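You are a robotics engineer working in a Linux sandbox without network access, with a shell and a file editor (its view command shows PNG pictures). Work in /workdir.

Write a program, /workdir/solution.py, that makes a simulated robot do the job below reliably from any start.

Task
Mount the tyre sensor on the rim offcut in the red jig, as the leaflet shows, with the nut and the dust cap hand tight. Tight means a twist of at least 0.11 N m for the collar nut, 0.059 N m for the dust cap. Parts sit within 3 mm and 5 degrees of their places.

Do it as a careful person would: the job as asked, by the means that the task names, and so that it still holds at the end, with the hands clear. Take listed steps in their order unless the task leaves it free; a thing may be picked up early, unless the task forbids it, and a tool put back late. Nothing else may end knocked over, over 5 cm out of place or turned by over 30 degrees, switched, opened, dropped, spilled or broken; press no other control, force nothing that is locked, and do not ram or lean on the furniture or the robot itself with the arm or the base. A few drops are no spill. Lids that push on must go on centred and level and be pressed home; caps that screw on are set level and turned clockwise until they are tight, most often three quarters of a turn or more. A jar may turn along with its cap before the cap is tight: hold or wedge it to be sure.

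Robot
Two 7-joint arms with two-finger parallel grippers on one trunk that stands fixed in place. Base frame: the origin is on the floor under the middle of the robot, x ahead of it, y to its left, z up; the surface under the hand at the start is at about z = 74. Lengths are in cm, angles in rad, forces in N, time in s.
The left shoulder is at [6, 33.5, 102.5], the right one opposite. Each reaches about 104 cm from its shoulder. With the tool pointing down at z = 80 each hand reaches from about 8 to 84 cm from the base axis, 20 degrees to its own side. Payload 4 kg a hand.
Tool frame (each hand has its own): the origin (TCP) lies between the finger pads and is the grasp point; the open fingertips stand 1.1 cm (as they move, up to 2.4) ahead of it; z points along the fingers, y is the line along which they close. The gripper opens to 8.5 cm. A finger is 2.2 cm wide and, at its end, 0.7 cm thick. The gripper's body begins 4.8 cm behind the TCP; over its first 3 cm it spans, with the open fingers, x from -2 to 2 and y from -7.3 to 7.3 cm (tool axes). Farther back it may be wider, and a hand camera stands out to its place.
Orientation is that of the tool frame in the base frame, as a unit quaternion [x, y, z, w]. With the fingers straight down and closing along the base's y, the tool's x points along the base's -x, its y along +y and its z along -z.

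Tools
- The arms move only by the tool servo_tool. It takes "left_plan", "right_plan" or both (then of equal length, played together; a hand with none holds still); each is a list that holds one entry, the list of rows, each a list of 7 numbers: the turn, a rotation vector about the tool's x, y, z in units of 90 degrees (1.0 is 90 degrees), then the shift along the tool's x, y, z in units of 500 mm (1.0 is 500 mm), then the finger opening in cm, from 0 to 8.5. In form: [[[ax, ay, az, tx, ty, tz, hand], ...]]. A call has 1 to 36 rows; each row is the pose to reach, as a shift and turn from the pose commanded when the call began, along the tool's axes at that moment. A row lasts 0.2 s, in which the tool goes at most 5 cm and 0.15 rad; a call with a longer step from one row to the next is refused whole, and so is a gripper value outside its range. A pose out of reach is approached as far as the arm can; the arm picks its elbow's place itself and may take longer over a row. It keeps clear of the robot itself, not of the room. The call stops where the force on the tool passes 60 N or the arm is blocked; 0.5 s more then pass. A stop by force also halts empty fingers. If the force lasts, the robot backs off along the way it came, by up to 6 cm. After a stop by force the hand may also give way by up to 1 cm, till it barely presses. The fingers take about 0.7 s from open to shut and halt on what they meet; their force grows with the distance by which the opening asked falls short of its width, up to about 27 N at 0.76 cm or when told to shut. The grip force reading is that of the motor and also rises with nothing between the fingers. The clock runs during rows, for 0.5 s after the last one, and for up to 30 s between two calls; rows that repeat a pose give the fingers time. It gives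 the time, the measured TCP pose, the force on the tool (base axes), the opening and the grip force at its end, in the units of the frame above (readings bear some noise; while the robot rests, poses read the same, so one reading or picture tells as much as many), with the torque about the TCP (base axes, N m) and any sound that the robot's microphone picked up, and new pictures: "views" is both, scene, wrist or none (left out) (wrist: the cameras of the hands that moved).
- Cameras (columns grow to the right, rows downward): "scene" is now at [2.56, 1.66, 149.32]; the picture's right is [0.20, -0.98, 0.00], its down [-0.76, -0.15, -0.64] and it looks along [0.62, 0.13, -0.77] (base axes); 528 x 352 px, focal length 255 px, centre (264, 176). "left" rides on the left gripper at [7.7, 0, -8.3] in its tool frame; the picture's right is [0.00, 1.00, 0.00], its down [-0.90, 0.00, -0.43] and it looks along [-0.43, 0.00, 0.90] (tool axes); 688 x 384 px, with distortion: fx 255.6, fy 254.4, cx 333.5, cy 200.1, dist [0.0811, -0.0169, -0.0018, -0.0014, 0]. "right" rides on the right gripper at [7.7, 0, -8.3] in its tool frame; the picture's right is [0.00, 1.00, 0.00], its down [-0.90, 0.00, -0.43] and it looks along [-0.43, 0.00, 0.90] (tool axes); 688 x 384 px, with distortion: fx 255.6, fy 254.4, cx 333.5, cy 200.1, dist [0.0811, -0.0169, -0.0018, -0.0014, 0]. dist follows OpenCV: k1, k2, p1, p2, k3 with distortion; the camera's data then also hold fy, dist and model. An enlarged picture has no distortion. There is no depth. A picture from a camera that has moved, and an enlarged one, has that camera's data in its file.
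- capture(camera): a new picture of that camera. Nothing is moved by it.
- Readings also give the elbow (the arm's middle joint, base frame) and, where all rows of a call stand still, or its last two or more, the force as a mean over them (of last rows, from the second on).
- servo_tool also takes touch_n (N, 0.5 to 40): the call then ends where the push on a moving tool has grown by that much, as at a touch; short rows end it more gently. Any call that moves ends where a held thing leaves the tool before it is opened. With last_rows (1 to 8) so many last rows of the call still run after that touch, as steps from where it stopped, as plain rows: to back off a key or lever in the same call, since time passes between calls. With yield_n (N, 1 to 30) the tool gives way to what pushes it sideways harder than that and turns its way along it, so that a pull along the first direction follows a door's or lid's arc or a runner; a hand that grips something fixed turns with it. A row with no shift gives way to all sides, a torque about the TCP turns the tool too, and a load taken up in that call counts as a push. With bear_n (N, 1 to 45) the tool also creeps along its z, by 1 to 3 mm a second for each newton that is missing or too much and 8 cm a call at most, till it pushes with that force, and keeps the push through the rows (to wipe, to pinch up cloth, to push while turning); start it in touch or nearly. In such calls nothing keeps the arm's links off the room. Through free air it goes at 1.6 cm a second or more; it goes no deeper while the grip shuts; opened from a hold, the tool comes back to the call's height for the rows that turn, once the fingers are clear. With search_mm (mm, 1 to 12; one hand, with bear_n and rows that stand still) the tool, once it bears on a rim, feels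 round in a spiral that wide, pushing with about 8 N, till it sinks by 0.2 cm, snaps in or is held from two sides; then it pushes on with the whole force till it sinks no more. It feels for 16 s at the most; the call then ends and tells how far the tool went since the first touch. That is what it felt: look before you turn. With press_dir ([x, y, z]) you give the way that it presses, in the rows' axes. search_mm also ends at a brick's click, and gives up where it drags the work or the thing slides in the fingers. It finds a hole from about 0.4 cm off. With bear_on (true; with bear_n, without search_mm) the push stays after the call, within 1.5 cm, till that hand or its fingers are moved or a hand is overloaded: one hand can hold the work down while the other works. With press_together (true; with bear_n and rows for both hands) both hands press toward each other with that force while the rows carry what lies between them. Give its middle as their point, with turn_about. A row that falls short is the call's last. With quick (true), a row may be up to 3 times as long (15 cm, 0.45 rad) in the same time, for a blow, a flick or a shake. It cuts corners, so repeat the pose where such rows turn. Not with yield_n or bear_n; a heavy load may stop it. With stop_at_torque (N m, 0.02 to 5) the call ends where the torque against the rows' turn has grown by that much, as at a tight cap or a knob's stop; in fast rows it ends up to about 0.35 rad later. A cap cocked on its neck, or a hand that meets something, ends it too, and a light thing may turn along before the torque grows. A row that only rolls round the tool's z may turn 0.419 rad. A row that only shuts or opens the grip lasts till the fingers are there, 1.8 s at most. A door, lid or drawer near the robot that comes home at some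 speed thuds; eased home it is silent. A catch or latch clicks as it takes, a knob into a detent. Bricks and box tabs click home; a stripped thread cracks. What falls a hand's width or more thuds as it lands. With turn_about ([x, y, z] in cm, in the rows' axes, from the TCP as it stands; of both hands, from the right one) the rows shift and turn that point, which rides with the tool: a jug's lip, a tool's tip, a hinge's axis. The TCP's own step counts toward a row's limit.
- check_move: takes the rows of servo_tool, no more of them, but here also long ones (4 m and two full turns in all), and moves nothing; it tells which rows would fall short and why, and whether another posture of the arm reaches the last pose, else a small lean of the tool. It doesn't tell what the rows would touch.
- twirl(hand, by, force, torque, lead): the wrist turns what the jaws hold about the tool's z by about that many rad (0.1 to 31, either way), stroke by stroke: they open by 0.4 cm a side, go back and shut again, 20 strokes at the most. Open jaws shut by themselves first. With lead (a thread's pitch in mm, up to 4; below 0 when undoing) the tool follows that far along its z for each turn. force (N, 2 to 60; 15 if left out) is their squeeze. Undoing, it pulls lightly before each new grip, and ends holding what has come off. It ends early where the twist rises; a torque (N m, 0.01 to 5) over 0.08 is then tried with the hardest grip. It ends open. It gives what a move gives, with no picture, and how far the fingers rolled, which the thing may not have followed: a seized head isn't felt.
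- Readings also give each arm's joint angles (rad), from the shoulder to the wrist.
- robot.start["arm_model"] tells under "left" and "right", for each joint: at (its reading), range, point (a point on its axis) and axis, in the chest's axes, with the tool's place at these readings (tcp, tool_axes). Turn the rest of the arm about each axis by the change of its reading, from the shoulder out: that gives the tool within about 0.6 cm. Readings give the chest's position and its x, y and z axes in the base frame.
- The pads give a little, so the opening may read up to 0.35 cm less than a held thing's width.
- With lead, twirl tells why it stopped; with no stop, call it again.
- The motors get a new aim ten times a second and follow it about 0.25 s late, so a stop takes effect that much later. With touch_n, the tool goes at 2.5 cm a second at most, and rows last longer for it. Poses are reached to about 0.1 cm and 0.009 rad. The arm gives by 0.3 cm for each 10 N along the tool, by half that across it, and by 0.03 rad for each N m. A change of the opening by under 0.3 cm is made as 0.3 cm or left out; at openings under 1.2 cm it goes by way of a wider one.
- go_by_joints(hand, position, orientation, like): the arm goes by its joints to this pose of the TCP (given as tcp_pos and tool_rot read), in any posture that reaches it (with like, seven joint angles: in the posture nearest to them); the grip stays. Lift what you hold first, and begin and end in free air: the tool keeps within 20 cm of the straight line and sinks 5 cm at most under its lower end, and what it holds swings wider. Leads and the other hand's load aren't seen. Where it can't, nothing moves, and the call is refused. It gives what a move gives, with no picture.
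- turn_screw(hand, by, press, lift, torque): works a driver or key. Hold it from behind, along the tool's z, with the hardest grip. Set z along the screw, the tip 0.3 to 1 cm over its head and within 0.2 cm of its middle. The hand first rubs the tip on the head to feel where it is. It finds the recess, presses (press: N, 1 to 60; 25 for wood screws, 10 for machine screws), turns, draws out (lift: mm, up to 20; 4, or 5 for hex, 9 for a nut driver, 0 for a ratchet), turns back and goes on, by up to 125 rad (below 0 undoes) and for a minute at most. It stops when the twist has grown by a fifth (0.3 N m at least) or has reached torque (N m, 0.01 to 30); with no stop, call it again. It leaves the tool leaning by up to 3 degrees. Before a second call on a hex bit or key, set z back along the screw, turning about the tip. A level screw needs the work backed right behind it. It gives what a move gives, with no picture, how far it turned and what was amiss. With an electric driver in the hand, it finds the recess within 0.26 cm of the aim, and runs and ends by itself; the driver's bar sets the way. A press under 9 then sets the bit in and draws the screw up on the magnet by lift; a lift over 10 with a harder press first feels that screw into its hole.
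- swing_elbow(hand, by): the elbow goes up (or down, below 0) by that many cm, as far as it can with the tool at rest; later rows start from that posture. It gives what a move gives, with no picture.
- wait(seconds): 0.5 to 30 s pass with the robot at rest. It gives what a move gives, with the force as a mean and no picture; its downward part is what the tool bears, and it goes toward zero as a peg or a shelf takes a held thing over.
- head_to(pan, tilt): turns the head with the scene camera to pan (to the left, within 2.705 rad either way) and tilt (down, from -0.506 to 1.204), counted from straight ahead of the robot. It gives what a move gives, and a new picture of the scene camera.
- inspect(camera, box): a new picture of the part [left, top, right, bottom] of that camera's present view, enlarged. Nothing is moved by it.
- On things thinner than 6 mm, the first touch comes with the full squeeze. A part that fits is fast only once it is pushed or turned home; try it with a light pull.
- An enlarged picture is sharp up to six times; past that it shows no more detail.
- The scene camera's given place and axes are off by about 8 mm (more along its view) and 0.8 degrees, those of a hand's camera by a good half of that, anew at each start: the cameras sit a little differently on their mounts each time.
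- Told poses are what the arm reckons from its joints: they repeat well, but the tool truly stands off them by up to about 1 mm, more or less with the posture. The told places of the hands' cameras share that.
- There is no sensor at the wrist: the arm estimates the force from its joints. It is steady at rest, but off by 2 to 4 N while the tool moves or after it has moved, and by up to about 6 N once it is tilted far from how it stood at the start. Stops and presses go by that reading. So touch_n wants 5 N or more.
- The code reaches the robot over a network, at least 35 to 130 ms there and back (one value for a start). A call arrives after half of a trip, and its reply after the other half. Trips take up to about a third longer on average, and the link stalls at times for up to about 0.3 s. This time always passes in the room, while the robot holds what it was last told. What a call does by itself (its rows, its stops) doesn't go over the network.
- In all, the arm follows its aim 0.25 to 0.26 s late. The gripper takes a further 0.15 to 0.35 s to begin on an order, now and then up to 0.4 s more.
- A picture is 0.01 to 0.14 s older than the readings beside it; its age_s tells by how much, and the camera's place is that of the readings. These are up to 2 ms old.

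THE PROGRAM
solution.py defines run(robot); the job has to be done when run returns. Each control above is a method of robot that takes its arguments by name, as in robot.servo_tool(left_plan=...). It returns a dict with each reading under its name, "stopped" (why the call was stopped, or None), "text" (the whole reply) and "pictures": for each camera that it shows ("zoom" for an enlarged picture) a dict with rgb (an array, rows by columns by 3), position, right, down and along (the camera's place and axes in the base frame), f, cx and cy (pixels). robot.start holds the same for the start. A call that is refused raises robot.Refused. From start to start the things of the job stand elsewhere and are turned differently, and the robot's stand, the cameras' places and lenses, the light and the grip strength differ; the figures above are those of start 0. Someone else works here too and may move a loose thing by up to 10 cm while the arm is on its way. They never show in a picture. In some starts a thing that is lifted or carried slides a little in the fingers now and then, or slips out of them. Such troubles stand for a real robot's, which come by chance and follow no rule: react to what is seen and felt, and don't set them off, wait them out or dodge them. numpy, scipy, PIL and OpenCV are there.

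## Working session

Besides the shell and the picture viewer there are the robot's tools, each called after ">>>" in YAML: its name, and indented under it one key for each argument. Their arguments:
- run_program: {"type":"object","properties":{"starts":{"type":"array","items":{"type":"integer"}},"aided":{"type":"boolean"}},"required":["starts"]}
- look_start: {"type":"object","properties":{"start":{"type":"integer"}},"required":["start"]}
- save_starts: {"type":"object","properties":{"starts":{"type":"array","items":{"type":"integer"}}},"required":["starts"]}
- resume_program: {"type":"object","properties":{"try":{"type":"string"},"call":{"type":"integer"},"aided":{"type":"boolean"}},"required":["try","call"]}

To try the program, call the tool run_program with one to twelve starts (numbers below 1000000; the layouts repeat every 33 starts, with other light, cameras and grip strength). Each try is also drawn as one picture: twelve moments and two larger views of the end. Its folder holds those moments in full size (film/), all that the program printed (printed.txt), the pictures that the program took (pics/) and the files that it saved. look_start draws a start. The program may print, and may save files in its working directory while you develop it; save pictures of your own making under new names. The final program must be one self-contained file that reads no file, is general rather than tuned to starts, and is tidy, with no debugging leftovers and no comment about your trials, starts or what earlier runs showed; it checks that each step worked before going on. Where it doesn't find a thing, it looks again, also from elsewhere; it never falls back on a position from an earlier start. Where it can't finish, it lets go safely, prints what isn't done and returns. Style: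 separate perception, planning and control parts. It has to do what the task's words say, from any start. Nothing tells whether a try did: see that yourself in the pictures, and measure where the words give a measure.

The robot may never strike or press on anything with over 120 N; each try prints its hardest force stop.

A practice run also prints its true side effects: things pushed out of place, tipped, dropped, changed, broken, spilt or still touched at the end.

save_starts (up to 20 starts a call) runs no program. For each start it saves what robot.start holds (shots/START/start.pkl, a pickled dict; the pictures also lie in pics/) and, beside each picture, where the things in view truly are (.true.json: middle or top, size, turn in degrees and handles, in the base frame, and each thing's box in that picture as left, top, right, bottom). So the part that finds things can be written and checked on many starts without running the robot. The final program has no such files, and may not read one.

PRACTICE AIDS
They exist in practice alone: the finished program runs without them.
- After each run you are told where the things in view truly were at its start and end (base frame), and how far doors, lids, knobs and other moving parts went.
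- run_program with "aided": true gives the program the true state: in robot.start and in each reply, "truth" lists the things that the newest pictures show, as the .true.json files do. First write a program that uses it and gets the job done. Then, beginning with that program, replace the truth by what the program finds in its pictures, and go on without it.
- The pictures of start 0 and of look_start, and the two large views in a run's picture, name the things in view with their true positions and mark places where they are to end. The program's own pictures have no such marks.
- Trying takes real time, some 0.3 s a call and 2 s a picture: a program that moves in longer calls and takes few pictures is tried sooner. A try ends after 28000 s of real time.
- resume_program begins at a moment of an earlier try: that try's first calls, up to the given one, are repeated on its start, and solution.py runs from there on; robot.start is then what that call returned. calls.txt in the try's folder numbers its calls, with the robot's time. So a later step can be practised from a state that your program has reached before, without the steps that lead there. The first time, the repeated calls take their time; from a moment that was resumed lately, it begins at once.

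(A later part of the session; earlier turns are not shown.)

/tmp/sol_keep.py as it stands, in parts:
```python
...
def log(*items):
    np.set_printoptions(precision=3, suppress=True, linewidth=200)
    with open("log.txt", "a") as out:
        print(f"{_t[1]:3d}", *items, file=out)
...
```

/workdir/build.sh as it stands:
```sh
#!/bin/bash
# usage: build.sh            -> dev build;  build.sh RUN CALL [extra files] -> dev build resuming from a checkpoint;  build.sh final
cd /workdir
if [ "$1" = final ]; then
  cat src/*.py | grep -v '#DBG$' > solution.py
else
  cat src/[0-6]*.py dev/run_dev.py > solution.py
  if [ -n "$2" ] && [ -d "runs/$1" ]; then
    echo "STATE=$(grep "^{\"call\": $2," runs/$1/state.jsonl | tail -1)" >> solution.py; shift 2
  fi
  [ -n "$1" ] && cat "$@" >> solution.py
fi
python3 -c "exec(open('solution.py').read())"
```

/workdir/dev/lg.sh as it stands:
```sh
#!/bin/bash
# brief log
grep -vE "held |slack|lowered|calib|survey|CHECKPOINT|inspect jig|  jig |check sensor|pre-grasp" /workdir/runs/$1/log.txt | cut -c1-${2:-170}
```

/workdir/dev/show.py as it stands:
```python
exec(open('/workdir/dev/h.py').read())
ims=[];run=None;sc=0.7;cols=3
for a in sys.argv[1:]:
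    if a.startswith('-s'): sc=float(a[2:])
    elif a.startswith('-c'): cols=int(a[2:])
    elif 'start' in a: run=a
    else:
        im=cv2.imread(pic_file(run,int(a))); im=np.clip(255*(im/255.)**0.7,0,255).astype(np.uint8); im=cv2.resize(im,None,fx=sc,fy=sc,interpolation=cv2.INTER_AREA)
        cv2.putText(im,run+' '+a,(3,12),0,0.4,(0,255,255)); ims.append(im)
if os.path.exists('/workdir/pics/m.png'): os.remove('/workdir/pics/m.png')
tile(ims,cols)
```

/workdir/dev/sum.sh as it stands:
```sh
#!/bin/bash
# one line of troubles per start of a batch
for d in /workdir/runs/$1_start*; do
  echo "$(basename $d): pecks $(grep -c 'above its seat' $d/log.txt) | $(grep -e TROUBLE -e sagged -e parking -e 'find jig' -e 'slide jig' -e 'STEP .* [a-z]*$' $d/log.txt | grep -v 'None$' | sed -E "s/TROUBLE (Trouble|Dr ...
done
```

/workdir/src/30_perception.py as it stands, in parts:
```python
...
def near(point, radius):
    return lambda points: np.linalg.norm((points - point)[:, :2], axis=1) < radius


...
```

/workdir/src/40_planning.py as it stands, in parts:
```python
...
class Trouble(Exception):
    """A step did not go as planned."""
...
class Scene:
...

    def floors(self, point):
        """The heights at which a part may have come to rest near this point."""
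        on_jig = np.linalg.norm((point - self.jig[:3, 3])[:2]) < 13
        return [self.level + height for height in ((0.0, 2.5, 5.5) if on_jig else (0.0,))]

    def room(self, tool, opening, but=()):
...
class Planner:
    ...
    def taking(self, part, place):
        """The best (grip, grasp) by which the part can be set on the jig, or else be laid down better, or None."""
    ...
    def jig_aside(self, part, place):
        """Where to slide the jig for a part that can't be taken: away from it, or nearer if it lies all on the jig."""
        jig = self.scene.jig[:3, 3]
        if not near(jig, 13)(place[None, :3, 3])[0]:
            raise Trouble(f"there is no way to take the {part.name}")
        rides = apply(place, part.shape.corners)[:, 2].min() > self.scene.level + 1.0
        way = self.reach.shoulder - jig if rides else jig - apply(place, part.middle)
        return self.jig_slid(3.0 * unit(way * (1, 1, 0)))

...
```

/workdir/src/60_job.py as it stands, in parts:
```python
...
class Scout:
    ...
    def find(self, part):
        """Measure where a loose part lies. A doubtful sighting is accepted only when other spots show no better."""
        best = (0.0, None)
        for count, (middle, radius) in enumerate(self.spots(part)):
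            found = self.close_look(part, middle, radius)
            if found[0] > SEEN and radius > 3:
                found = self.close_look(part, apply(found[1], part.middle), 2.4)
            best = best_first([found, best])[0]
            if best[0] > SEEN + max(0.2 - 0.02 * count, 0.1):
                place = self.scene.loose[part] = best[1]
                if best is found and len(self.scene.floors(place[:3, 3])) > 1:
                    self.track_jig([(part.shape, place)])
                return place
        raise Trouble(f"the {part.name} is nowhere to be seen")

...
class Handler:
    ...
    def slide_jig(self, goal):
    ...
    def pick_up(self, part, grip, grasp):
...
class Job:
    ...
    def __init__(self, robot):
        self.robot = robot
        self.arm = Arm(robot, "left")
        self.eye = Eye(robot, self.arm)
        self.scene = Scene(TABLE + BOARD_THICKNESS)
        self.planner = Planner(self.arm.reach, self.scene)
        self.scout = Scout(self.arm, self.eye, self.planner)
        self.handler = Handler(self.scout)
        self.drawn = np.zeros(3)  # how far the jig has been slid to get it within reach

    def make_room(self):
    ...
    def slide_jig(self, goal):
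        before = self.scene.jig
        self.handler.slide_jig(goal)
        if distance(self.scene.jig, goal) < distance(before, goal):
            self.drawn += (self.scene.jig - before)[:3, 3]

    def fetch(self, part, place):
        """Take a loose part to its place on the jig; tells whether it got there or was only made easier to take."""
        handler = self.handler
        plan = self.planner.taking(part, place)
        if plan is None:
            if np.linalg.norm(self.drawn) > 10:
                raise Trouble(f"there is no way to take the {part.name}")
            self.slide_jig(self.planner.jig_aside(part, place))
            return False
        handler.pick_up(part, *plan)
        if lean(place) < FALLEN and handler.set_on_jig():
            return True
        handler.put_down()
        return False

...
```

```bash
cd /workdir && python3 - <<'E'
p='src/60_job.py'
s=open(p).read()
old='''        plan = self.planner.taking(part, place)
        if plan is None:
            if np.linalg.norm(self.drawn) > 10:
                raise Trouble(f"there is no way to take the {part.name}")
            self.slide_jig(self.planner.jig_aside(part, place))
            return False
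        handler.pick_up(part, *plan)
'''
new='''        can_slide = self.scene.by_jig(place[:3, 3]) and np.linalg.norm(self.drawn) < 10
        plan = None if can_slide and self.misses >= 3 else self.planner.taking(part, place)
        if plan is None:
            if not can_slide:
                raise Trouble(f"there is no way to take the {part.name}")
            self.misses = 0
            self.slide_jig(self.planner.jig_aside(part, place))
            return False
        self.misses += 1
        handler.pick_up(part, *plan)
        self.misses = 0
'''
assert old in s
s=s.replace(old,new)
old='''        self.drawn = np.zeros(3)  # how far the jig has been slid to get it within reach
'''
new='''        self.drawn = np.zeros(3)  # how far the jig has been slid to get it within reach or out of the way
        self.misses = 0  # how often in a row the fingers have failed to take a part
'''
assert old in s
s=s.replace(old,new)
old='''                if best is found and len(self.scene.floors(place[:3, 3])) > 1:
'''
new='''                if best is found and self.scene.by_jig(place[:3, 3]):
'''
assert old in s
s=s.replace(old,new)
open(p,'w').write(s)

p='src/40_planning.py'
s=open(p).read()
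old='''    def floors(self, point):
        """The heights at which a part may have come to rest near this point."""
        on_jig = np.linalg.norm((point - self.jig[:3, 3])[:2]) < 13
        return [self.level + height for height in ((0.0, 2.5, 5.5) if on_jig else (0.0,))]
'''
new='''    def by_jig(self, point):
        return np.linalg.norm((point - self.jig[:3, 3])[:2]) < 13

    def floors(self, point):
        """The heights at which a part may have come to rest near this point."""
        return [self.level + height for height in ((0.0, 2.5, 5.5) if self.by_jig(point) else (0.0,))]
'''
assert old in s
s=s.replace(old,new)
old='''        if not near(jig, 13)(place[None, :3, 3])[0]:
            raise Trouble(f"there is no way to take the {part.name}")
'''
assert old in s
s=s.replace(old,'')
open(p,'w').write(s)
E
grep CHECKPOINT runs/057_start143/log.txt | tr '\n' ' '; ./build.sh 057_start143 220
```

```text
 21 CHECKPOINT  37 CHECKPOINT 114 CHECKPOINT 142 CHECKPOINT 170 CHECKPOINT 186 CHECKPOINT 205 CHECKPOINT 219 CHECKPOINT 231 CHECKPOINT 243 CHECKPOINT 256 CHECKPOINT 269 CHECKPOINT 281 CHECKPOINT 293 CHECKPOINT 306 CHECKPOINT 318 CHECKPOINT 330 CHECKPOINT 343 CHECKPOINT 356 CHECKPOINT 369 CHECKPOINT Traceback (most recent call last):
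  File "<string>", line 1, in <module>
    exec(open('solution.py').read())
    ~~~~^^^^^^^^^^^^^^^^^^^^^^^^^^^^
  File "<string>", line 1951
    STATE=
          ^
SyntaxError: invalid syntax
```

```bash
cd /workdir && ./build.sh 057_start143 219
```

```text
(no output)
```

>>> resume_program:
  try: "057_start143"
  call: 219

```text
start 143: the program ran to its end; ended at 1355 s after 129 calls; force stops 0; side effects: none; picture: runs/059_start143/film.png
truly, at the start (base frame, cm): valve jig middle [66.3, 11.1, 78.3], turned 57.0 degrees; upright tyre sensor middle [60.0, 29.0, 78.7], turned -90.0 degrees; sealing grommet middle [68.0, -7.0, 76.3], turned -90.0 degrees; wheel rim offcut middle [70.9, 31.0, 76.9], turned -90.0 degrees; collar nut middle [59.3, -12.4, 76.0], turned 61.0 degrees; dust cap middle [55.0, 22.6, 75.9], turned 16.0 degrees; blue parts board middle [63.0, 9.0, 75.1], turned -90.0 degrees
truly, at the end (base frame, cm): valve jig middle [64.6, 12.9, 78.3], turned 58.0 degrees; upright tyre sensor middle [64.6, 12.9, 80.5], turned 57.0 degrees; sealing grommet middle [64.6, 12.9, 80.5], turned 23.0 degrees; wheel rim offcut middle [64.2, 13.1, 81.4], turned 57.0 degrees; collar nut middle [64.6, 12.9, 81.8], turned 33.0 degrees; dust cap middle [64.6, 12.9, 83.9], turned 8.0 degrees; blue parts board middle [63.0, 9.0, 75.1], turned -90.0 degrees; valve mount leaflet middle [89.8, 9.0, 87.3], turned -90.0 degrees
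```

```bash
cd /workdir; dev/lg.sh 059_start143 170 | grep -v "flat \|leaning " | head -40
```

```text
225 taking rim 2 [57.367 16.808 75.204  0.     0.     1.019] [57.018 17.023 77.182 -0.     0.     4.161]
229   gripped 5.56 [-0.005  0.008 -0.094 -0.001  0.002 -0.004] [2.  0.9 3.2]
230 placing rim 0.24 [64.194 13.046 82.606  0.001 -0.002  4.161]
239   part above its seat by -0.07 [ 0.009 -0.031]
248   check rim 0.91 [ 0.042  0.042  5.385 -0.009  0.003 -0.006]
248 STEP fit the rim None
252 taking collar nut 0 [ 59.233 -12.417  75.204   0.      0.      0.533] [ 58.896 -12.227  78.363  -0.098  -0.174   2.628]
254 TROUBLE Trouble('the collar nut is no longer where it was') 2.83 [ 58.93 -12.24  81.28]
268 candidate collar nut 0.74 [65.246 -5.178 75.093 -0.013 -0.006  0.709]
272 taking collar nut 0 [65.255 -5.136 75.204  0.     0.     0.669] [64.895 -4.993 78.363 -0.074 -0.186  2.764]
276   gripped 1.4 [ 0.016  0.008  0.019  0.002  0.002 -0.002] [ 1.1 -0.6  0.1]
277 placing collar nut 0.8 [64.223 13.018 84.728 -0.061 -0.192  2.824]
286   part above its seat by -0.06 [ 0.064 -0.05 ]
291   twirl None [-0.057  0.022 -0.038]
293   twirl None [0.049 0.064 0.102]
295   twirl the twist at the wrist rose to the torque asked for [0.004 0.067 0.092]
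301   snug [1.4, 1.4, 1.44, 1.48, 1.6]
309   check collar nut 0.7 [0.055 0.022 5.739 0.001 0.    0.076]
309   check rim 0.89 [ 0.048  0.011  5.38  -0.001 -0.005 -0.018]
309 STEP tighten the collar nut None
313 taking dust cap 0 [54.952 22.599 75.204  0.     0.     0.   ] [54.76  22.655 78.094 -0.028 -0.096  2.856]
317   gripped 1.27 [-0.01   0.033  0.033  0.002 -0.001 -0.   ] [2.3 0.4 2.1]
318 placing dust cap 0.88 [64.392 13.006 86.29  -0.038 -0.091  2.726]
326   part above its seat by -0.02 [ 0.041 -0.028]
331   twirl None [0.047 0.025 0.074]
333   twirl the twist at the wrist rose to the torque asked for [0.043 0.039 0.004]
338   snug [1.27, 1.27, 1.27, 1.27]
346   check dust cap 0.86 [ 0.053  0.029  7.98   0.001 -0.009 -1.142]
346   check rim 0.89 [ 0.038  0.015  5.387 -0.001 -0.011 -0.018]
346 STEP tighten the dust cap None
346 STEP put the jig back None
```

```bash
cd /workdir && ./build.sh
```

```text
(no output)
```

>>> run_program:
  starts: [150,151,152,153,165,166,167,168,169,170,171,172]

```text
start 150: the program ran to its end; ended at 574 s after 180 calls; force stops 0; side effects: none; picture: runs/060_start150/film.png
truly, at the start (base frame, cm): valve jig middle [68.6, 1.9, 78.3], turned 176.0 degrees; upright tyre sensor middle [65.0, 29.0, 78.7], turned -90.0 degrees; sealing grommet middle [73.0, -7.0, 76.3], turned -90.0 degrees; wheel rim offcut middle [75.9, 31.0, 76.9], turned -90.0 degrees; collar nut middle [68.0, -14.0, 76.4], turned -90.0 degrees; dust cap middle [61.8, -14.6, 75.9], turned -73.0 degrees; blue parts board middle [68.0, 9.0, 75.1], turned -90.0 degrees
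truly, at the end (base frame, cm): valve jig middle [68.6, 1.9, 78.3], turned 176.0 degrees; upright tyre sensor middle [68.6, 1.9, 80.5], turned -5.0 degrees; sealing grommet middle [68.6, 1.9, 80.5], turned -67.0 degrees; wheel rim offcut middle [68.5, 1.5, 81.4], turned 175.0 degrees; collar nut middle [68.6, 1.9, 81.8], turned -89.0 degrees; dust cap middle [68.6, 1.9, 83.9], turned -61.0 degrees; blue parts board middle [68.0, 9.0, 75.1], turned -90.0 degrees; valve mount leaflet middle [94.8, 9.0, 87.3], turned -90.0 degrees

start 151: the program ran to its end; ended at 571 s after 184 calls; force stops 0; side effects: none; picture: runs/060_start151/film.png
truly, at the start (base frame, cm): valve jig middle [60.6, -6.4, 78.3], turned 85.0 degrees; upright tyre sensor middle [60.0, 19.0, 78.7], turned -90.0 degrees; sealing grommet middle [68.0, -17.0, 76.3], turned -90.0 degrees; wheel rim offcut middle [70.9, 21.0, 76.9], turned -90.0 degrees; collar nut middle [73.3, -23.3, 76.0], turned -73.0 degrees; dust cap middle [50.0, -3.9, 75.9], turned -50.0 degrees; blue parts board middle [63.0, -1.0, 75.1], turned -90.0 degrees
truly, at the end (base frame, cm): valve jig middle [60.6, -6.3, 78.3], turned 85.0 degrees; upright tyre sensor middle [60.6, -6.3, 80.5], turned -95.0 degrees; sealing grommet middle [60.6, -6.3, 80.5], turned -137.0 degrees; wheel rim offcut middle [60.2, -6.2, 81.4], turned 85.0 degrees; collar nut middle [60.6, -6.3, 81.8], turned -98.0 degrees; dust cap middle [60.6, -6.3, 83.9], turned -49.0 degrees; blue parts board middle [63.0, -1.0, 75.1], turned -90.0 degrees; valve mount leaflet middle [90.1, 2.8, 87.3], turned -90.0 degrees

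start 152: the program ran to its end; ended at 585 s after 183 calls; force stops 0; side effects: none; picture: runs/060_start152/film.png
truly, at the start (base frame, cm): valve jig middle [69.9, 11.0, 78.3], turned -85.0 degrees; upright tyre sensor middle [60.0, 29.0, 78.7], turned -90.0 degrees; sealing grommet middle [68.0, -7.0, 76.3], turned -90.0 degrees; wheel rim offcut middle [70.9, 31.0, 76.9], turned -90.0 degrees; collar nut middle [74.1, -14.6, 76.0], turned 3.0 degrees; dust cap middle [56.9, 23.8, 75.9], turned -8.0 degrees; blue parts board middle [63.0, 9.0, 75.1], turned -90.0 degrees
truly, at the end (base frame, cm): valve jig middle [69.9, 11.0, 78.3], turned -85.0 degrees; upright tyre sensor middle [69.9, 11.0, 80.5], turned -85.0 degrees; sealing grommet middle [69.9, 11.0, 80.5], turned -126.0 degrees; wheel rim offcut middle [70.4, 11.0, 81.4], turned -85.0 degrees; collar nut middle [69.9, 11.0, 81.8], turned -26.0 degrees; dust cap middle [69.9, 11.0, 83.9], turned -44.0 degrees; blue parts board middle [63.0, 9.0, 75.1], turned -90.0 degrees; valve mount leaflet middle [89.8, 9.0, 87.3], turned -90.0 degrees

start 153: the program ran to its end; ended at 634 s after 222 calls; force stops 0; side effects: none; picture: runs/060_start153/film.png
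truly, at the start (base frame, cm): valve jig middle [66.4, 5.2, 78.3], turned 49.0 degrees; upright tyre sensor middle [60.0, 19.0, 78.7], turned -90.0 degrees; sealing grommet middle [68.0, -17.0, 76.3], turned -90.0 degrees; wheel rim offcut middle [70.9, 21.0, 76.9], turned -90.0 degrees; collar nut middle [63.0, -24.0, 76.4], turned -90.0 degrees; dust cap middle [53.8, -3.3, 75.9], turned 178.0 degrees; blue parts board middle [63.0, -1.0, 75.1], turned -90.0 degrees
truly, at the end (base frame, cm): valve jig middle [66.4, 5.2, 78.3], turned 49.0 degrees; upright tyre sensor middle [66.4, 5.2, 80.5], turned 48.0 degrees; wheel rim offcut middle [66.1, 5.5, 81.4], turned 49.0 degrees; collar nut middle [66.4, 5.2, 81.8], turned -101.0 degrees; dust cap middle [66.4, 5.2, 83.9], turned -173.0 degrees; blue parts board middle [63.0, -1.0, 75.1], turned -90.0 degrees; valve mount leaflet middle [89.8, -1.0, 87.3], turned -90.0 degrees

start 165: the program ran to its end; ended at 623 s after 222 calls; force stops 0; side effects: none; picture: runs/060_start165/film.png
truly, at the start (base frame, cm): valve jig middle [72.2, 14.9, 78.3], turned 95.0 degrees; upright tyre sensor middle [60.0, 29.0, 78.7], turned -90.0 degrees; sealing grommet middle [68.0, -7.0, 76.3], turned -90.0 degrees; wheel rim offcut middle [70.9, 31.0, 76.9], turned -90.0 degrees; collar nut middle [70.8, -13.9, 76.0], turned -67.0 degrees; dust cap middle [49.1, -3.5, 75.9], turned -3.0 degrees; blue parts board middle [63.0, 9.0, 75.1], turned -90.0 degrees
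truly, at the end (base frame, cm): valve jig middle [72.2, 14.9, 78.3], turned 95.0 degrees; upright tyre sensor middle [72.2, 15.0, 80.5], turned -86.0 degrees; sealing grommet middle [72.3, 15.0, 80.5], turned -118.0 degrees; wheel rim offcut middle [71.8, 14.9, 81.4], turned 94.0 degrees; collar nut middle [72.2, 15.0, 81.8], turned -98.0 degrees; dust cap middle [72.2, 15.0, 83.9], turned 22.0 degrees; valve mount leaflet middle [89.8, 9.0, 87.3], turned -90.0 degrees; blue parts board middle [63.0, 9.0, 75.1], turned -90.0 degrees

start 166: the program ran to its end; ended at 649 s after 218 calls; force stops 0; side effects: none; picture: runs/060_start166/film.png
truly, at the start (base frame, cm): valve jig middle [66.2, 7.3, 78.3], turned -18.0 degrees; upright tyre sensor middle [60.0, 24.0, 78.7], turned -90.0 degrees; sealing grommet middle [68.0, -12.0, 76.3], turned -90.0 degrees; wheel rim offcut middle [70.9, 26.0, 76.9], turned -90.0 degrees; collar nut middle [59.3, -10.2, 76.0], turned 140.0 degrees; dust cap middle [50.8, -11.8, 75.9], turned -101.0 degrees; blue parts board middle [63.0, 4.0, 75.1], turned -90.0 degrees
truly, at the end (base frame, cm): valve jig middle [65.6, 7.5, 78.3], turned -18.0 degrees; upright tyre sensor middle [65.6, 7.6, 80.5], turned -18.0 degrees; sealing grommet middle [65.6, 7.6, 80.5], turned -58.0 degrees; wheel rim offcut middle [65.8, 7.9, 81.4], turned -18.0 degrees; collar nut middle [65.6, 7.6, 81.8], turned -166.0 degrees; dust cap middle [65.6, 7.6, 83.9], turned -86.0 degrees; blue parts board middle [62.5, 4.2, 75.1], turned -89.0 degrees; valve mount leaflet middle [89.8, 4.0, 87.3], turned -90.0 degrees

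start 167: the program ran to its end; ended at 590 s after 188 calls; force stops 0; side effects: none; picture: runs/060_start167/film.png
truly, at the start (base frame, cm): valve jig middle [64.2, 14.7, 78.3], turned -124.0 degrees; upright tyre sensor middle [60.0, 29.0, 78.7], turned -90.0 degrees; sealing grommet middle [68.0, -7.0, 76.3], turned -90.0 degrees; wheel rim offcut middle [70.9, 31.0, 76.9], turned -90.0 degrees; collar nut middle [63.0, -14.0, 76.4], turned -90.0 degrees; dust cap middle [56.2, 3.0, 75.9], turned -47.0 degrees; blue parts board middle [63.0, 9.0, 75.1], turned -90.0 degrees
truly, at the end (base frame, cm): valve jig middle [64.2, 14.7, 78.3], turned -125.0 degrees; upright tyre sensor middle [64.2, 14.7, 80.5], turned 55.0 degrees; sealing grommet middle [64.2, 14.7, 80.5], turned 14.0 degrees; wheel rim offcut middle [64.5, 14.5, 81.4], turned -125.0 degrees; collar nut middle [64.2, 14.7, 81.8], turned -78.0 degrees; dust cap middle [64.2, 14.7, 83.9], turned -26.0 degrees; blue parts board middle [63.0, 9.0, 75.1], turned -90.0 degrees; valve mount leaflet middle [89.8, 9.0, 87.3], turned -90.0 degrees

start 168: the program ran to its end; ended at 572 s after 185 calls; force stops 0; side effects: none; picture: runs/060_start168/film.png
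truly, at the start (base frame, cm): valve jig middle [64.7, 4.3, 78.3], turned -99.0 degrees; upright tyre sensor middle [64.9, 33.8, 78.7], turned -90.0 degrees; sealing grommet middle [73.0, -2.1, 76.3], turned -90.0 degrees; wheel rim offcut middle [75.8, 35.8, 76.9], turned -90.0 degrees; collar nut middle [70.1, -9.0, 76.0], turned -70.0 degrees; dust cap middle [54.4, -3.2, 75.9], turned 162.0 degrees
truly, at the end (base frame, cm): valve jig middle [64.7, 4.3, 78.3], turned -99.0 degrees; upright tyre sensor middle [64.7, 4.3, 80.5], turned -99.0 degrees; sealing grommet middle [64.7, 4.3, 80.5], turned -156.0 degrees; wheel rim offcut middle [65.2, 4.2, 81.4], turned -99.0 degrees; collar nut middle [64.7, 4.3, 81.8], turned 166.0 degrees; dust cap middle [64.7, 4.3, 83.9], turned 157.0 degrees; blue parts board middle [67.9, 13.8, 75.1], turned -90.0 degrees; valve mount leaflet middle [94.8, 14.0, 87.3], turned -90.0 degrees

start 169: the program ran to its end; ended at 579 s after 190 calls; force stops 0; side effects: none; picture: runs/060_start169/film.png
truly, at the start (base frame, cm): valve jig middle [67.1, 15.0, 78.3], turned -99.0 degrees; upright tyre sensor middle [60.0, 29.0, 78.7], turned -90.0 degrees; sealing grommet middle [68.0, -7.0, 76.3], turned -90.0 degrees; wheel rim offcut middle [70.9, 31.0, 76.9], turned -90.0 degrees; collar nut middle [72.0, -14.2, 76.0], turned 94.0 degrees; dust cap middle [49.9, 0.9, 75.9], turned -79.0 degrees; blue parts board middle [63.0, 9.0, 75.1], turned -90.0 degrees
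truly, at the end (base frame, cm): valve jig middle [67.1, 15.0, 78.3], turned -99.0 degrees; upright tyre sensor middle [67.2, 15.1, 80.5], turned -100.0 degrees; sealing grommet middle [67.2, 15.1, 80.5], turned -139.0 degrees; wheel rim offcut middle [67.6, 15.0, 81.4], turned -100.0 degrees; collar nut middle [67.2, 15.1, 81.8], turned 71.0 degrees; dust cap middle [67.2, 15.1, 83.9], turned -65.0 degrees; blue parts board middle [63.0, 9.0, 75.1], turned -90.0 degrees; valve mount leaflet middle [89.8, 9.0, 87.3], turned -90.0 degrees

start 170: the program ran to its end; ended at 573 s after 182 calls; force stops 0; side effects: none; picture: runs/060_start170/film.png
truly, at the start (base frame, cm): valve jig middle [69.2, 10.4, 78.3], turned -55.0 degrees; upright tyre sensor middle [65.0, 34.0, 78.7], turned -90.0 degrees; sealing grommet middle [73.0, -2.0, 76.3], turned -90.0 degrees; wheel rim offcut middle [75.9, 36.0, 76.9], turned -90.0 degrees; collar nut middle [68.0, -9.0, 76.4], turned -90.0 degrees; dust cap middle [52.7, -0.6, 75.9], turned -17.0 degrees; blue parts board middle [68.0, 14.0, 75.1], turned -90.0 degrees
truly, at the end (base frame, cm): valve jig middle [69.2, 10.5, 78.3], turned -56.0 degrees; upright tyre sensor middle [69.2, 10.5, 80.5], turned -56.0 degrees; sealing grommet middle [69.2, 10.5, 80.5], turned -117.0 degrees; wheel rim offcut middle [69.5, 10.7, 81.4], turned -56.0 degrees; collar nut middle [69.2, 10.5, 81.8], turned -81.0 degrees; dust cap middle [69.2, 10.5, 83.9], turned -9.0 degrees; blue parts board middle [68.0, 14.0, 75.1], turned -90.0 degrees; valve mount leaflet middle [95.1, 15.4, 87.3], turned -91.0 degrees

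start 171: the program ran to its end; ended at 783 s after 325 calls; force stops 0; side effects: none; picture: runs/060_start171/film.png
truly, at the start (base frame, cm): valve jig middle [60.5, 11.6, 78.3], turned 61.0 degrees; upright tyre sensor middle [60.0, 29.0, 78.7], turned -90.0 degrees; sealing grommet middle [68.0, -7.0, 76.3], turned -90.0 degrees; wheel rim offcut middle [70.9, 31.0, 76.9], turned -90.0 degrees; collar nut middle [59.5, -4.1, 76.0], turned 151.0 degrees; dust cap middle [48.0, -7.4, 75.9], turned 63.0 degrees; blue parts board middle [63.0, 9.0, 75.1], turned -90.0 degrees
truly, at the end (base frame, cm): valve jig middle [60.5, 11.6, 78.3], turned 61.0 degrees; upright tyre sensor middle [60.6, 11.6, 80.5], turned -119.0 degrees; sealing grommet middle [67.2, -4.9, 75.5], turned 99.0 degrees; wheel rim offcut middle [70.9, 31.0, 76.9], turned -90.0 degrees; collar nut middle [59.5, -4.1, 76.0], turned 151.0 degrees; dust cap middle [48.0, -7.4, 75.9], turned 63.0 degrees; blue parts board middle [63.0, 9.0, 75.1], turned -90.0 degrees; valve mount leaflet middle [89.8, 9.0, 87.3], turned -90.0 degrees
Stopped, as the fingers met something on the way to the grommet. Not done: fit the grommet, fit the rim, tighten the collar nut, tighten the dust cap, put the jig back.

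start 172: the program ran to its end; ended at 603 s after 208 calls; force stops 0; side effects: none; picture: runs/060_start172/film.png
truly, at the start (base frame, cm): valve jig middle [69.6, 12.9, 78.3], turned 108.0 degrees; upright tyre sensor middle [60.0, 29.0, 78.7], turned -90.0 degrees; sealing grommet middle [68.0, -7.0, 76.3], turned -90.0 degrees; wheel rim offcut middle [70.9, 31.0, 76.9], turned -90.0 degrees; collar nut middle [63.0, -14.0, 76.4], turned -90.0 degrees; dust cap middle [58.0, 17.7, 75.9], turned 152.0 degrees; blue parts board middle [63.0, 9.0, 75.1], turned -90.0 degrees
truly, at the end (base frame, cm): valve jig middle [69.6, 13.0, 78.3], turned 108.0 degrees; upright tyre sensor middle [69.6, 13.0, 80.5], turned -72.0 degrees; wheel rim offcut middle [69.2, 12.8, 81.4], turned 108.0 degrees; collar nut middle [69.6, 13.0, 81.8], turned -98.0 degrees; dust cap middle [69.6, 12.9, 83.9], turned 162.0 degrees; blue parts board middle [63.0, 9.0, 75.1], turned -90.0 degrees; valve mount leaflet middle [89.8, 9.0, 87.3], turned -90.0 degrees
```

```bash
cd /workdir; dev/sum.sh 060 | cut -c1-150; for d in runs/060_start*; do awk -v d=$d '/taking grommet/{g=$4; want=1} want&&/gripped/{printf "%s g%s %s; ", substr(d,15), g, $3; want=0}' $d/log.txt; done
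```

```text
060_start150: pecks 5 | 
060_start151: pecks 5 | 
060_start152: pecks 5 | 
060_start153: pecks 5 | 158 ('the dust cap moved') 2.8 ;
060_start165: pecks 9 | 125 ('the collar nut moved') 2.88 ;
060_start166: pecks 5 |  85 ('slip') 0.0 ; 96 ('the arm fell short') 6.0 ; 96 parking rim ;113 find jig ;115 find jig ;
060_start167: pecks 5 | 
060_start168: pecks 5 | 
060_start169: pecks 7 | 
060_start170: pecks 5 | 
060_start171: pecks 1 |  58 ('slip') 1.53 ; 69 ('the fingers met something on the way to the grommet') 3.32 ; 81 ('the fingers did not close on the gr
060_start172: pecks 5 | 155 ('the dust cap moved') 2.87 ;
150 g0 1.88; 151 g0 1.68; 152 g0 1.85; 153 g0 1.85; 165 g0 1.64; 166 g0 1.8; 167 g0 1.85; 168 g0 1.87; 169 g0 1.73; 170 g0 1.88; 171 g0 1.83; 171 g0 1.55; 171 g2 1.55; 171 g0 1.55; 171 g2 1.6; 171 g2 1.6; 171 g0 1.64; 171 g2 1.6; 171 g0 1.55; 171 g0 1.6; 172 g0 1.84; 
```

```bash
cd /workdir && dev/lg.sh 060_start171 170 | sed -n '/fit the sensor/,$p' | grep -v "leaning " | head -70
```

```text
 48 STEP fit the sensor None
 52   flat grommet [(177, 0.84, array([67.923, -6.843,  0.86 ,  0.008,  0.023,  0.   ]))]
 52 taking grommet 0 [67.931 -6.846 76.099  0.     0.     0.   ] [67.527 -6.38  78.212 -0.227 -0.196  2.285]
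 56   gripped 1.83 [ 0.019  0.018  0.025 -0.004 -0.     0.   ] [-1.6  2.3  3. ]
 57 placing grommet 1.1 [60.786 12.22  82.334 -0.259  0.151  1.057]
 58    !! heard: thud
 58 TROUBLE Dropped('a part slipped out of the fingers') 1.53 [66.37 -3.32 89.78]
 64   flat grommet [(147, 0.96, array([67.002, -4.582,  0.743,  3.123,  0.   ,  0.023]))]
 64 taking grommet 0 [67.007 -4.589 75.949  3.142  0.     0.   ] [66.681 -4.966 77.855  0.183 -0.158  0.857]
 69 TROUBLE Trouble('the fingers met something on the way to the grommet') 3.32 [66.92 -5.21 78.66]
 76   flat grommet [(147, 0.96, array([67.007, -4.605,  0.698,  3.127,  0.   ,  0.016]))]
 76 taking grommet 0 [67.011 -4.61  75.949  3.142  0.     0.   ] [67.218 -4.156 77.855 -0.22   0.1    4.284]
 81   gripped 1.55 [ 0.068  0.027 -0.032  0.004  0.003  0.004] [-1.  -0.4  3.9]
 81 TROUBLE Trouble('the fingers did not close on the grommet') 1.55 [67.31 -4.2  77.87]
 88   flat grommet [(144, 0.96, array([67.115, -4.673,  0.726,  3.058,  0.   , -0.016]))]
 88 taking grommet 2 [67.122 -4.671 76.054  2.644 -1.347 -0.052] [65.853 -5.473 77.794  0.357 -0.57   0.639]
 93 TROUBLE Trouble('the fingers met something on the way to the grommet') 3.36 [65.97 -5.73 78.52]
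100   flat grommet [(147, 0.96, array([67.123, -4.698,  0.66 ,  3.129,  0.   ,  0.028]))]
100 taking grommet 2 [67.115 -4.714 76.057  0.305  3.052  0.268] [67.273 -3.235 77.808 -0.662  0.067  4.527]
105   gripped 1.55 [ 0.017  0.067 -0.045 -0.002 -0.    -0.003] [0.5 0.4 2.9]
105 TROUBLE Trouble('the fingers did not close on the grommet') 1.55 [67.35 -3.3  77.84]
112   flat grommet [(146, 0.96, array([67.2  , -4.711,  0.844,  3.134,  0.   ,  0.   ]))]
112 taking grommet 0 [67.202 -4.718 75.949  3.09  -0.568 -0.   ] [66.763 -4.955 77.855  0.114 -0.213  0.493]
117 TROUBLE Trouble('the fingers met something on the way to the grommet') 3.23 [66.89 -5.24 78.57]
124   flat grommet [(146, 0.96, array([67.168, -4.704,  0.686,  3.134, -0.   , -0.009]))]
124 taking grommet 0 [67.166 -4.706 75.949  3.142 -0.    -0.   ] [67.237 -4.212 77.855 -0.239  0.034  4.57 ]
129   gripped 1.55 [ 0.031  0.023 -0.075  0.002  0.001  0.002] [-0.5 -1.7  3.2]
129 TROUBLE Trouble('the fingers did not close on the grommet') 1.55 [67.31 -4.25 77.92]
136   flat grommet [(147, 0.96, array([67.189, -4.71 ,  0.714,  3.13 , -0.   ,  0.008]))]
136 taking grommet 0 [67.201 -4.731 75.949  2.775  1.474  0.   ] [66.705 -4.791 77.855  0.029 -0.24   0.12 ]
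141 TROUBLE Trouble('the fingers met something on the way to the grommet') 3.32 [66.75 -4.98 78.35]
148   flat grommet [(147, 0.96, array([67.2  , -4.715,  0.724,  3.133,  0.   ,  0.019]))]
148 taking grommet 2 [67.19  -4.728 76.045  1.418  2.769  0.247] [67.599 -3.254 77.76  -0.665  0.181  4.375]
153   gripped 1.6 [ 0.018 -0.011 -0.04   0.002 -0.001  0.001] [-0.7  1.4  2.9]
154 parking grommet [55.    19.316 79.086  1.062 -0.345  0.562] [55.    21.455 80.033 -1.199  0.     1.571]
157     sagged 0.15 [-0.324  0.137  1.729] [-0.086 -0.232 -0.001]
165   flat grommet [(0, 0.0, array([  0.   ,   0.   , -75.239,   0.   ,   0.   ,   0.   ]))]
173 candidate grommet 0.96 [67.153 -4.767 75.927  3.139  0.     0.003]
177   flat grommet [(146, 0.96, array([67.116, -4.728,  0.789,  3.124,  0.   ,  0.007]))]
177 taking grommet 2 [67.105 -4.745 76.062  1.408  2.76   0.296] [67.7   -2.872 77.312 -0.914  0.287  1.201]
182   gripped 1.6 [ 0.111  0.028 -0.142 -0.003  0.002  0.003] [2.1 1.3 5. ]
183 parking grommet [56.226 21.842 77.586  1.08   0.998  2.339] [54.55  20.876 79.118  0.448 -0.778  0.522]
186     sagged 0.22 [-0.253  0.154  1.175] [-0.092 -0.168  0.029]
194   flat grommet [(0, 0.0, array([  0.   ,   0.   , -75.239,   0.   ,   0.   ,   0.   ]))]
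202 candidate grommet 0.96 [67.146 -4.752 75.928  3.14   0.     0.001]
206   flat grommet [(146, 0.96, array([67.112, -4.718,  0.725,  3.134, -0.   , -0.006]))]
206 taking grommet 0 [67.096 -4.716 75.949  2.015 -2.411 -0.   ] [66.756 -5.081 77.855  0.177 -0.165  0.821]
211 TROUBLE Trouble('the fingers met something on the way to the grommet') 3.28 [66.86 -5.23 78.68]
218   flat grommet [(147, 0.96, array([67.118, -4.719,  0.673,  3.132,  0.   ,  0.021]))]
218 taking grommet 0 [67.111 -4.716 75.949  2.016 -2.409 -0.   ] [67.057 -4.219 77.855 -0.24  -0.026  4.821]
223   gripped 1.64 [ 0.003 -0.023  0.024 -0.002  0.001  0.002] [0. 0. 4.]
224 parking grommet [56.5   20.5   75.949  1.235  2.889 -0.   ] [56.933 20.257 77.831  0.118  0.209  2.618]
227     sagged 0.13 [-0.433  0.153  1.521] [-0.049 -0.309  0.011]
235   flat grommet [(0, 0.0, array([  0.   ,   0.   , -75.239,   0.   ,   0.   ,   0.   ]))]
243 candidate grommet 0.96 [67.215 -4.754 75.901  3.14   0.     0.002]
247   flat grommet [(146, 0.96, array([67.183, -4.7  ,  0.75 ,  3.127,  0.   ,  0.008]))]
247 taking grommet 2 [67.172 -4.718 76.063  1.138  2.885  0.305] [67.537 -2.793 77.322 -0.937  0.174  1.32 ]
252   gripped 1.6 [ 0.084  0.021 -0.175 -0.002  0.001 -0.003] [-1.6  2.1  6.4]
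253 parking grommet [56.226 21.842 77.586  1.029  1.019  2.285] [54.545 20.867 79.16   0.451 -0.778  0.527]
256     sagged 0.2 [-0.288  0.153  1.207] [-0.095 -0.172  0.02 ]
264   flat grommet [(0, 0.0, array([  0.   ,   0.   , -75.239,   0.   ,   0.   ,   0.   ]))]
272 candidate grommet 0.95 [67.211 -4.715 75.927  3.14   0.     0.001]
276   flat grommet [(145, 0.96, array([67.169, -4.707,  0.738,  3.131,  0.   ,  0.015]))]
276 taking grommet 0 [67.164 -4.718 76.067  0.581  3.041  0.31 ] [67.583 -3.52  77.623 -0.604  0.211  4.376]
281   gripped 1.55 [-0.009  0.024 -0.117  0.002 -0.    -0.   ] [ 2.  -0.3  2.2]
281 TROUBLE Trouble('the fingers did not close on the grommet') 1.55 [67.67 -3.44 77.72]
288   flat grommet [(143, 0.95, array([67.185, -4.675,  0.822,  3.062,  0.001,  0.07 ]))]
288 taking grommet 0 [67.201 -4.703 75.949  3.142  0.004  0.   ] [67.407 -4.249 77.855 -0.22   0.1    4.286]
293   gripped 1.6 [-0.01   0.01  -0.149 -0.008  0.003 -0.   ] [1.7 1.3 3.6]
294 parking grommet [56.5   20.5   75.949 -2.111  2.327 -0.   ] [56.963 20.253 78.002  0.113  0.211  2.617]
```

```bash
cd /workdir && grep -E "^ ?(7[7-9]|8[0-9]|9[0-9]|10[0-9]|11[0-5]) " runs/060_start166/log.txt | cut -c1-200
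```

```text
 78   flat rim [(369, 0.95, array([70.584, 26.052,  0.87 ,  0.006,  0.001, -1.572]))]
 78 taking rim 0 [70.581 26.048 75.967 -0.    -0.    -1.572] [70.991 26.047 77.314  0.    -0.     1.57 ]
 81   pre-grasp 0.85 [-0.052 -0.062 -0.006  0.     0.     0.001]
 82   lowered -0.03 [ 1.7 -3.1  1.3]
 83   gripped 5.61 [-0.03   0.009  0.008  0.     0.     0.001] [ 0.7 -4.2  0. ]
 84 placing rim 0.01 [66.419  7.767 81.765  0.    -0.     2.822]
 85    !! heard: thud
 85    !! stopped in row 8 (left hand): the held thing left the tool; the commanded pose is now the measured one
 85       slack 14 [-0.797 -4.285  0.075  0.003 -0.005  0.693] [ 1.5 -2.3  0.2] stopped in row 8 (left hand): the held thing left the tool; the comman
 85 TROUBLE Dropped('a part slipped out of the fingers') 0.0 [70.46 22.53 89.52]
 87 CHECKPOINT
 91   flat rim [(358, 0.92, array([70.57 , 24.172,  0.845,  0.003,  0.003, -1.393]))]
 91 taking rim 0 [70.57  24.168 75.94   0.     0.    -1.393] [70.974 24.241 77.288  0.     0.     1.748]
 93   pre-grasp 0.88 [-0.056 -0.076 -0.002  0.     0.    -0.   ]
 94   lowered -0.06 [ 0.  -1.5  1.4]
 95       slack 5 [ 0.058  0.467 -0.048 -0.014 -0.007  0.003] [-12.8  -4.7   1.3] 
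 95   gripped 6.0 [ 0.05   0.475 -0.034 -0.014 -0.007  0.003] [-12.8  -4.7   1.3]
 96       slack 5 [-0.024  0.534  2.362 -0.025 -0.005  0.001] [  4.6  -5.3 -16.4] 
 96 TROUBLE Trouble('the arm fell short') 6.0 [70.35 24.22 77.41]
 96 parking rim [57.69  35.085 76.924  0.     0.3    0.   ] [58.145 35.509 78.223 -0.014  0.307  3.14 ]
 97    !! heard: thud
 97    !! stopped in row 6 (left hand): the held thing left the tool; the commanded pose is now the measured one
 97       slack 18 [  7.203   9.438 -11.846   0.159   0.227   1.157] [ 2.7 -3.6  1. ] stopped in row 6 (left hand): the held thing left the tool; the comman
 99 CHECKPOINT
103   flat rim [(389, 0.94, array([67.916, 24.184,  0.834, -0.007,  0.009, -1.335]))]
103 taking rim 0 [67.927 24.184 75.925  0.     0.    -1.335] [68.325 24.28  77.273  0.     0.     1.807]
105   pre-grasp 0.88 [-0.036 -0.054  0.001  0.     0.    -0.   ]
106   lowered -0.02 [ 1.4 -2.1  0.5]
107       slack 5 [-0.135 -0.286 -0.402  0.008  0.003 -0.005] [ 4.7 -3.1  5.2] 
107   gripped 5.61 [-0.133 -0.294 -0.396  0.008  0.004 -0.006] [ 4.7 -3.1  5.2]
108 placing rim 0.01 [66.32   7.787 82.166  0.007 -0.006  2.829]
110     held 0.75 0.75 [-0.016  0.001 -0.015] [ 0.001 -0.    -0.003]
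110     held 0.74 0.73 [-0.034 -0.002 -0.066] [-0.004  0.002 -0.004]
111   jig 0.23 [-0.141  0.035 -0.005  0.     0.     0.008]
113 find jig []
115 find jig [(0.69, array([65.913,  7.701, 74.92 ,  0.003, -0.014, -0.312]))]
115 placing rim 0.01 [65.978  8.17  82.152  0.006 -0.006  2.832]
```

```bash
cd /workdir && rm -f pics/m.png; awk '$1>=64 && $1<=160 {printf "%s ",$1}' runs/060_start171/pics.txt; python3 dev/show.py 060_start171 64 79 151 157 221 227 -s0.7 -c2
```

```text
64 67 74 76 79 86 88 91 98 100 103 110 112 115 122 124 127 134 136 139 146 148 151 157 
```

View /workdir/pics/m.png

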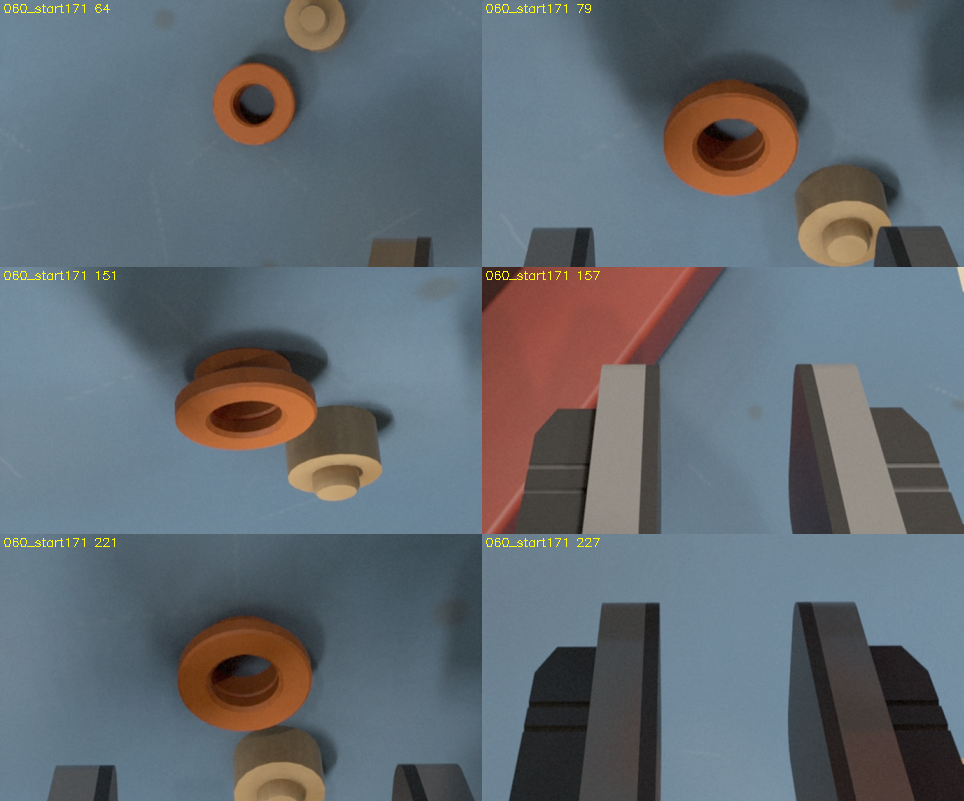

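```bash
cd /workdir && cat > dev/q33.py <<'E'
import glob,re,numpy as np
num=lambda s:[float(x) for x in re.findall(r'-?\d+\.?\d*(?:e-?\d+)?',s)]
rows=[]
for f in sorted(glob.glob('/workdir/runs/0[3-6]*_start*/log.txt')):
    L=open(f).read().splitlines()
    for i,l in enumerate(L):
        if 'taking grommet 0' in l:
            a,b=[num(x) for x in re.findall(r'\[(.*?)\]',l)]
            if abs(a[3])+abs(a[4])>0.2 or a[2]<75.7: continue
            for m in L[i+1:i+9]:
                if 'gripped' in m:
                    w=float(m.split()[2]); s=num(re.findall(r'\[(.*?)\]',m)[0]); pre=[num(re.findall(r'\[(.*?)\]',x)[0]) for x in L[i+1:i+4] if 'pre-grasp' in x]
                    rows.append((w,b[2]-s[2],a[2],s[2],np.hypot(b[3],b[4]),a[0],a[1],s[0],s[1],f.split('/')[3])); break
rows.sort()
for r in rows[:26]+rows[-8:]: print(*[round(x,2) if not isinstance(x,str) else x for x in r])
A=np.array([r[:-1] for r in rows]); 
for lo,hi in ((77.8,78.0),(78.0,78.05),(78.05,78.1),(78.1,78.15),(78.15,78.2),(78.2,78.5)):
    m=(A[:,1]>=lo)&(A[:,1]<hi); print(lo,hi,m.sum(),(A[m,0]<1.75).sum())
E
python3 dev/q33.py
```

```text
0.88 78.38 76.0 -0.27 0.3 73.03 -1.94 0.04 0.05 057_start148
1.28 78.09 75.93 -0.05 0.3 68.05 -6.84 -0.02 0.04 040_start9
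1.32 78.08 75.96 -0.01 0.3 68.02 -6.95 0.01 0.07 048_start86
1.32 78.17 76.0 -0.05 0.3 67.97 -7.0 0.0 -0.0 055_start134
1.33 78.06 75.88 -0.07 0.3 68.06 -6.85 0.05 0.06 038_start9
1.35 78.08 75.94 -0.03 0.3 68.01 -6.92 0.04 0.07 042_start37
1.36 78.06 75.96 0.01 0.3 67.98 -6.95 -0.05 0.01 042_start48
1.36 78.1 75.97 -0.02 0.3 68.0 -7.0 0.0 0.01 042_start41
1.36 78.14 76.0 -0.03 0.3 67.97 -7.05 0.0 -0.05 048_start83
1.37 78.01 75.94 0.04 0.3 68.01 -6.98 -0.0 0.07 047_start68
1.37 78.04 75.89 -0.04 0.3 67.99 -6.98 -0.05 0.02 048_start99
1.37 78.09 75.97 -0.01 0.3 68.05 -11.96 -0.0 0.02 044_start67
1.37 78.22 76.12 0.01 0.3 68.03 -6.91 0.01 0.04 048_start80
1.64 78.05 75.91 -0.03 0.3 68.0 -7.01 0.04 -0.01 060_start165
1.68 78.02 75.91 -0.0 0.3 68.04 -16.98 -0.03 -0.04 060_start151
1.73 78.02 75.96 0.06 0.3 67.96 -7.05 0.01 -0.03 060_start169
1.76 78.51 76.08 -0.32 0.3 67.84 -6.99 0.07 0.04 044_start53
1.79 78.03 75.92 0.01 0.3 68.01 -6.84 0.04 -0.02 042_start37
1.79 78.04 75.94 0.01 0.3 67.99 -6.92 -0.01 -0.03 057_start145
1.79 78.06 75.94 -0.01 0.3 73.03 -1.98 -0.02 -0.03 044_start36
1.79 78.15 75.98 -0.06 0.3 73.01 -1.94 0.03 -0.03 039_start36
1.79 78.19 76.07 -0.0 0.3 67.95 -6.97 -0.01 -0.1 057_start143
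1.8 77.99 75.89 0.01 0.3 68.11 -11.96 0.03 -0.06 060_start166
1.8 78.01 75.87 -0.03 0.3 68.03 -6.93 0.05 -0.03 048_start86
1.8 78.04 75.94 0.01 0.3 68.01 -6.95 -0.04 -0.0 042_start40
1.8 78.06 75.95 0.01 0.3 68.0 -6.95 0.05 -0.02 048_start99
1.89 78.04 75.94 0.01 0.3 68.01 -7.03 -0.02 0.0 048_start101
1.89 78.05 75.95 0.01 0.3 68.02 -6.93 0.01 0.03 039_start42
1.89 78.06 75.9 -0.05 0.3 68.06 -12.02 -0.01 -0.02 042_start34
1.89 78.07 75.95 -0.01 0.3 68.05 -16.97 0.07 0.01 044_start54
1.89 78.09 76.01 0.03 0.3 68.17 -7.08 -0.04 -0.02 047_start77
1.89 78.11 75.93 -0.07 0.3 68.02 -6.92 -0.04 0.02 044_start42
1.89 78.11 76.02 0.02 0.3 72.98 -6.91 0.01 -0.03 044_start51
1.89 78.13 76.0 -0.02 0.3 68.03 -7.0 -0.02 0.01 040_start20
77.8 78.0 13 0
78.0 78.05 37 5
78.05 78.1 40 6
78.1 78.15 19 2
78.15 78.2 4 1
78.2 78.5 6 2
```

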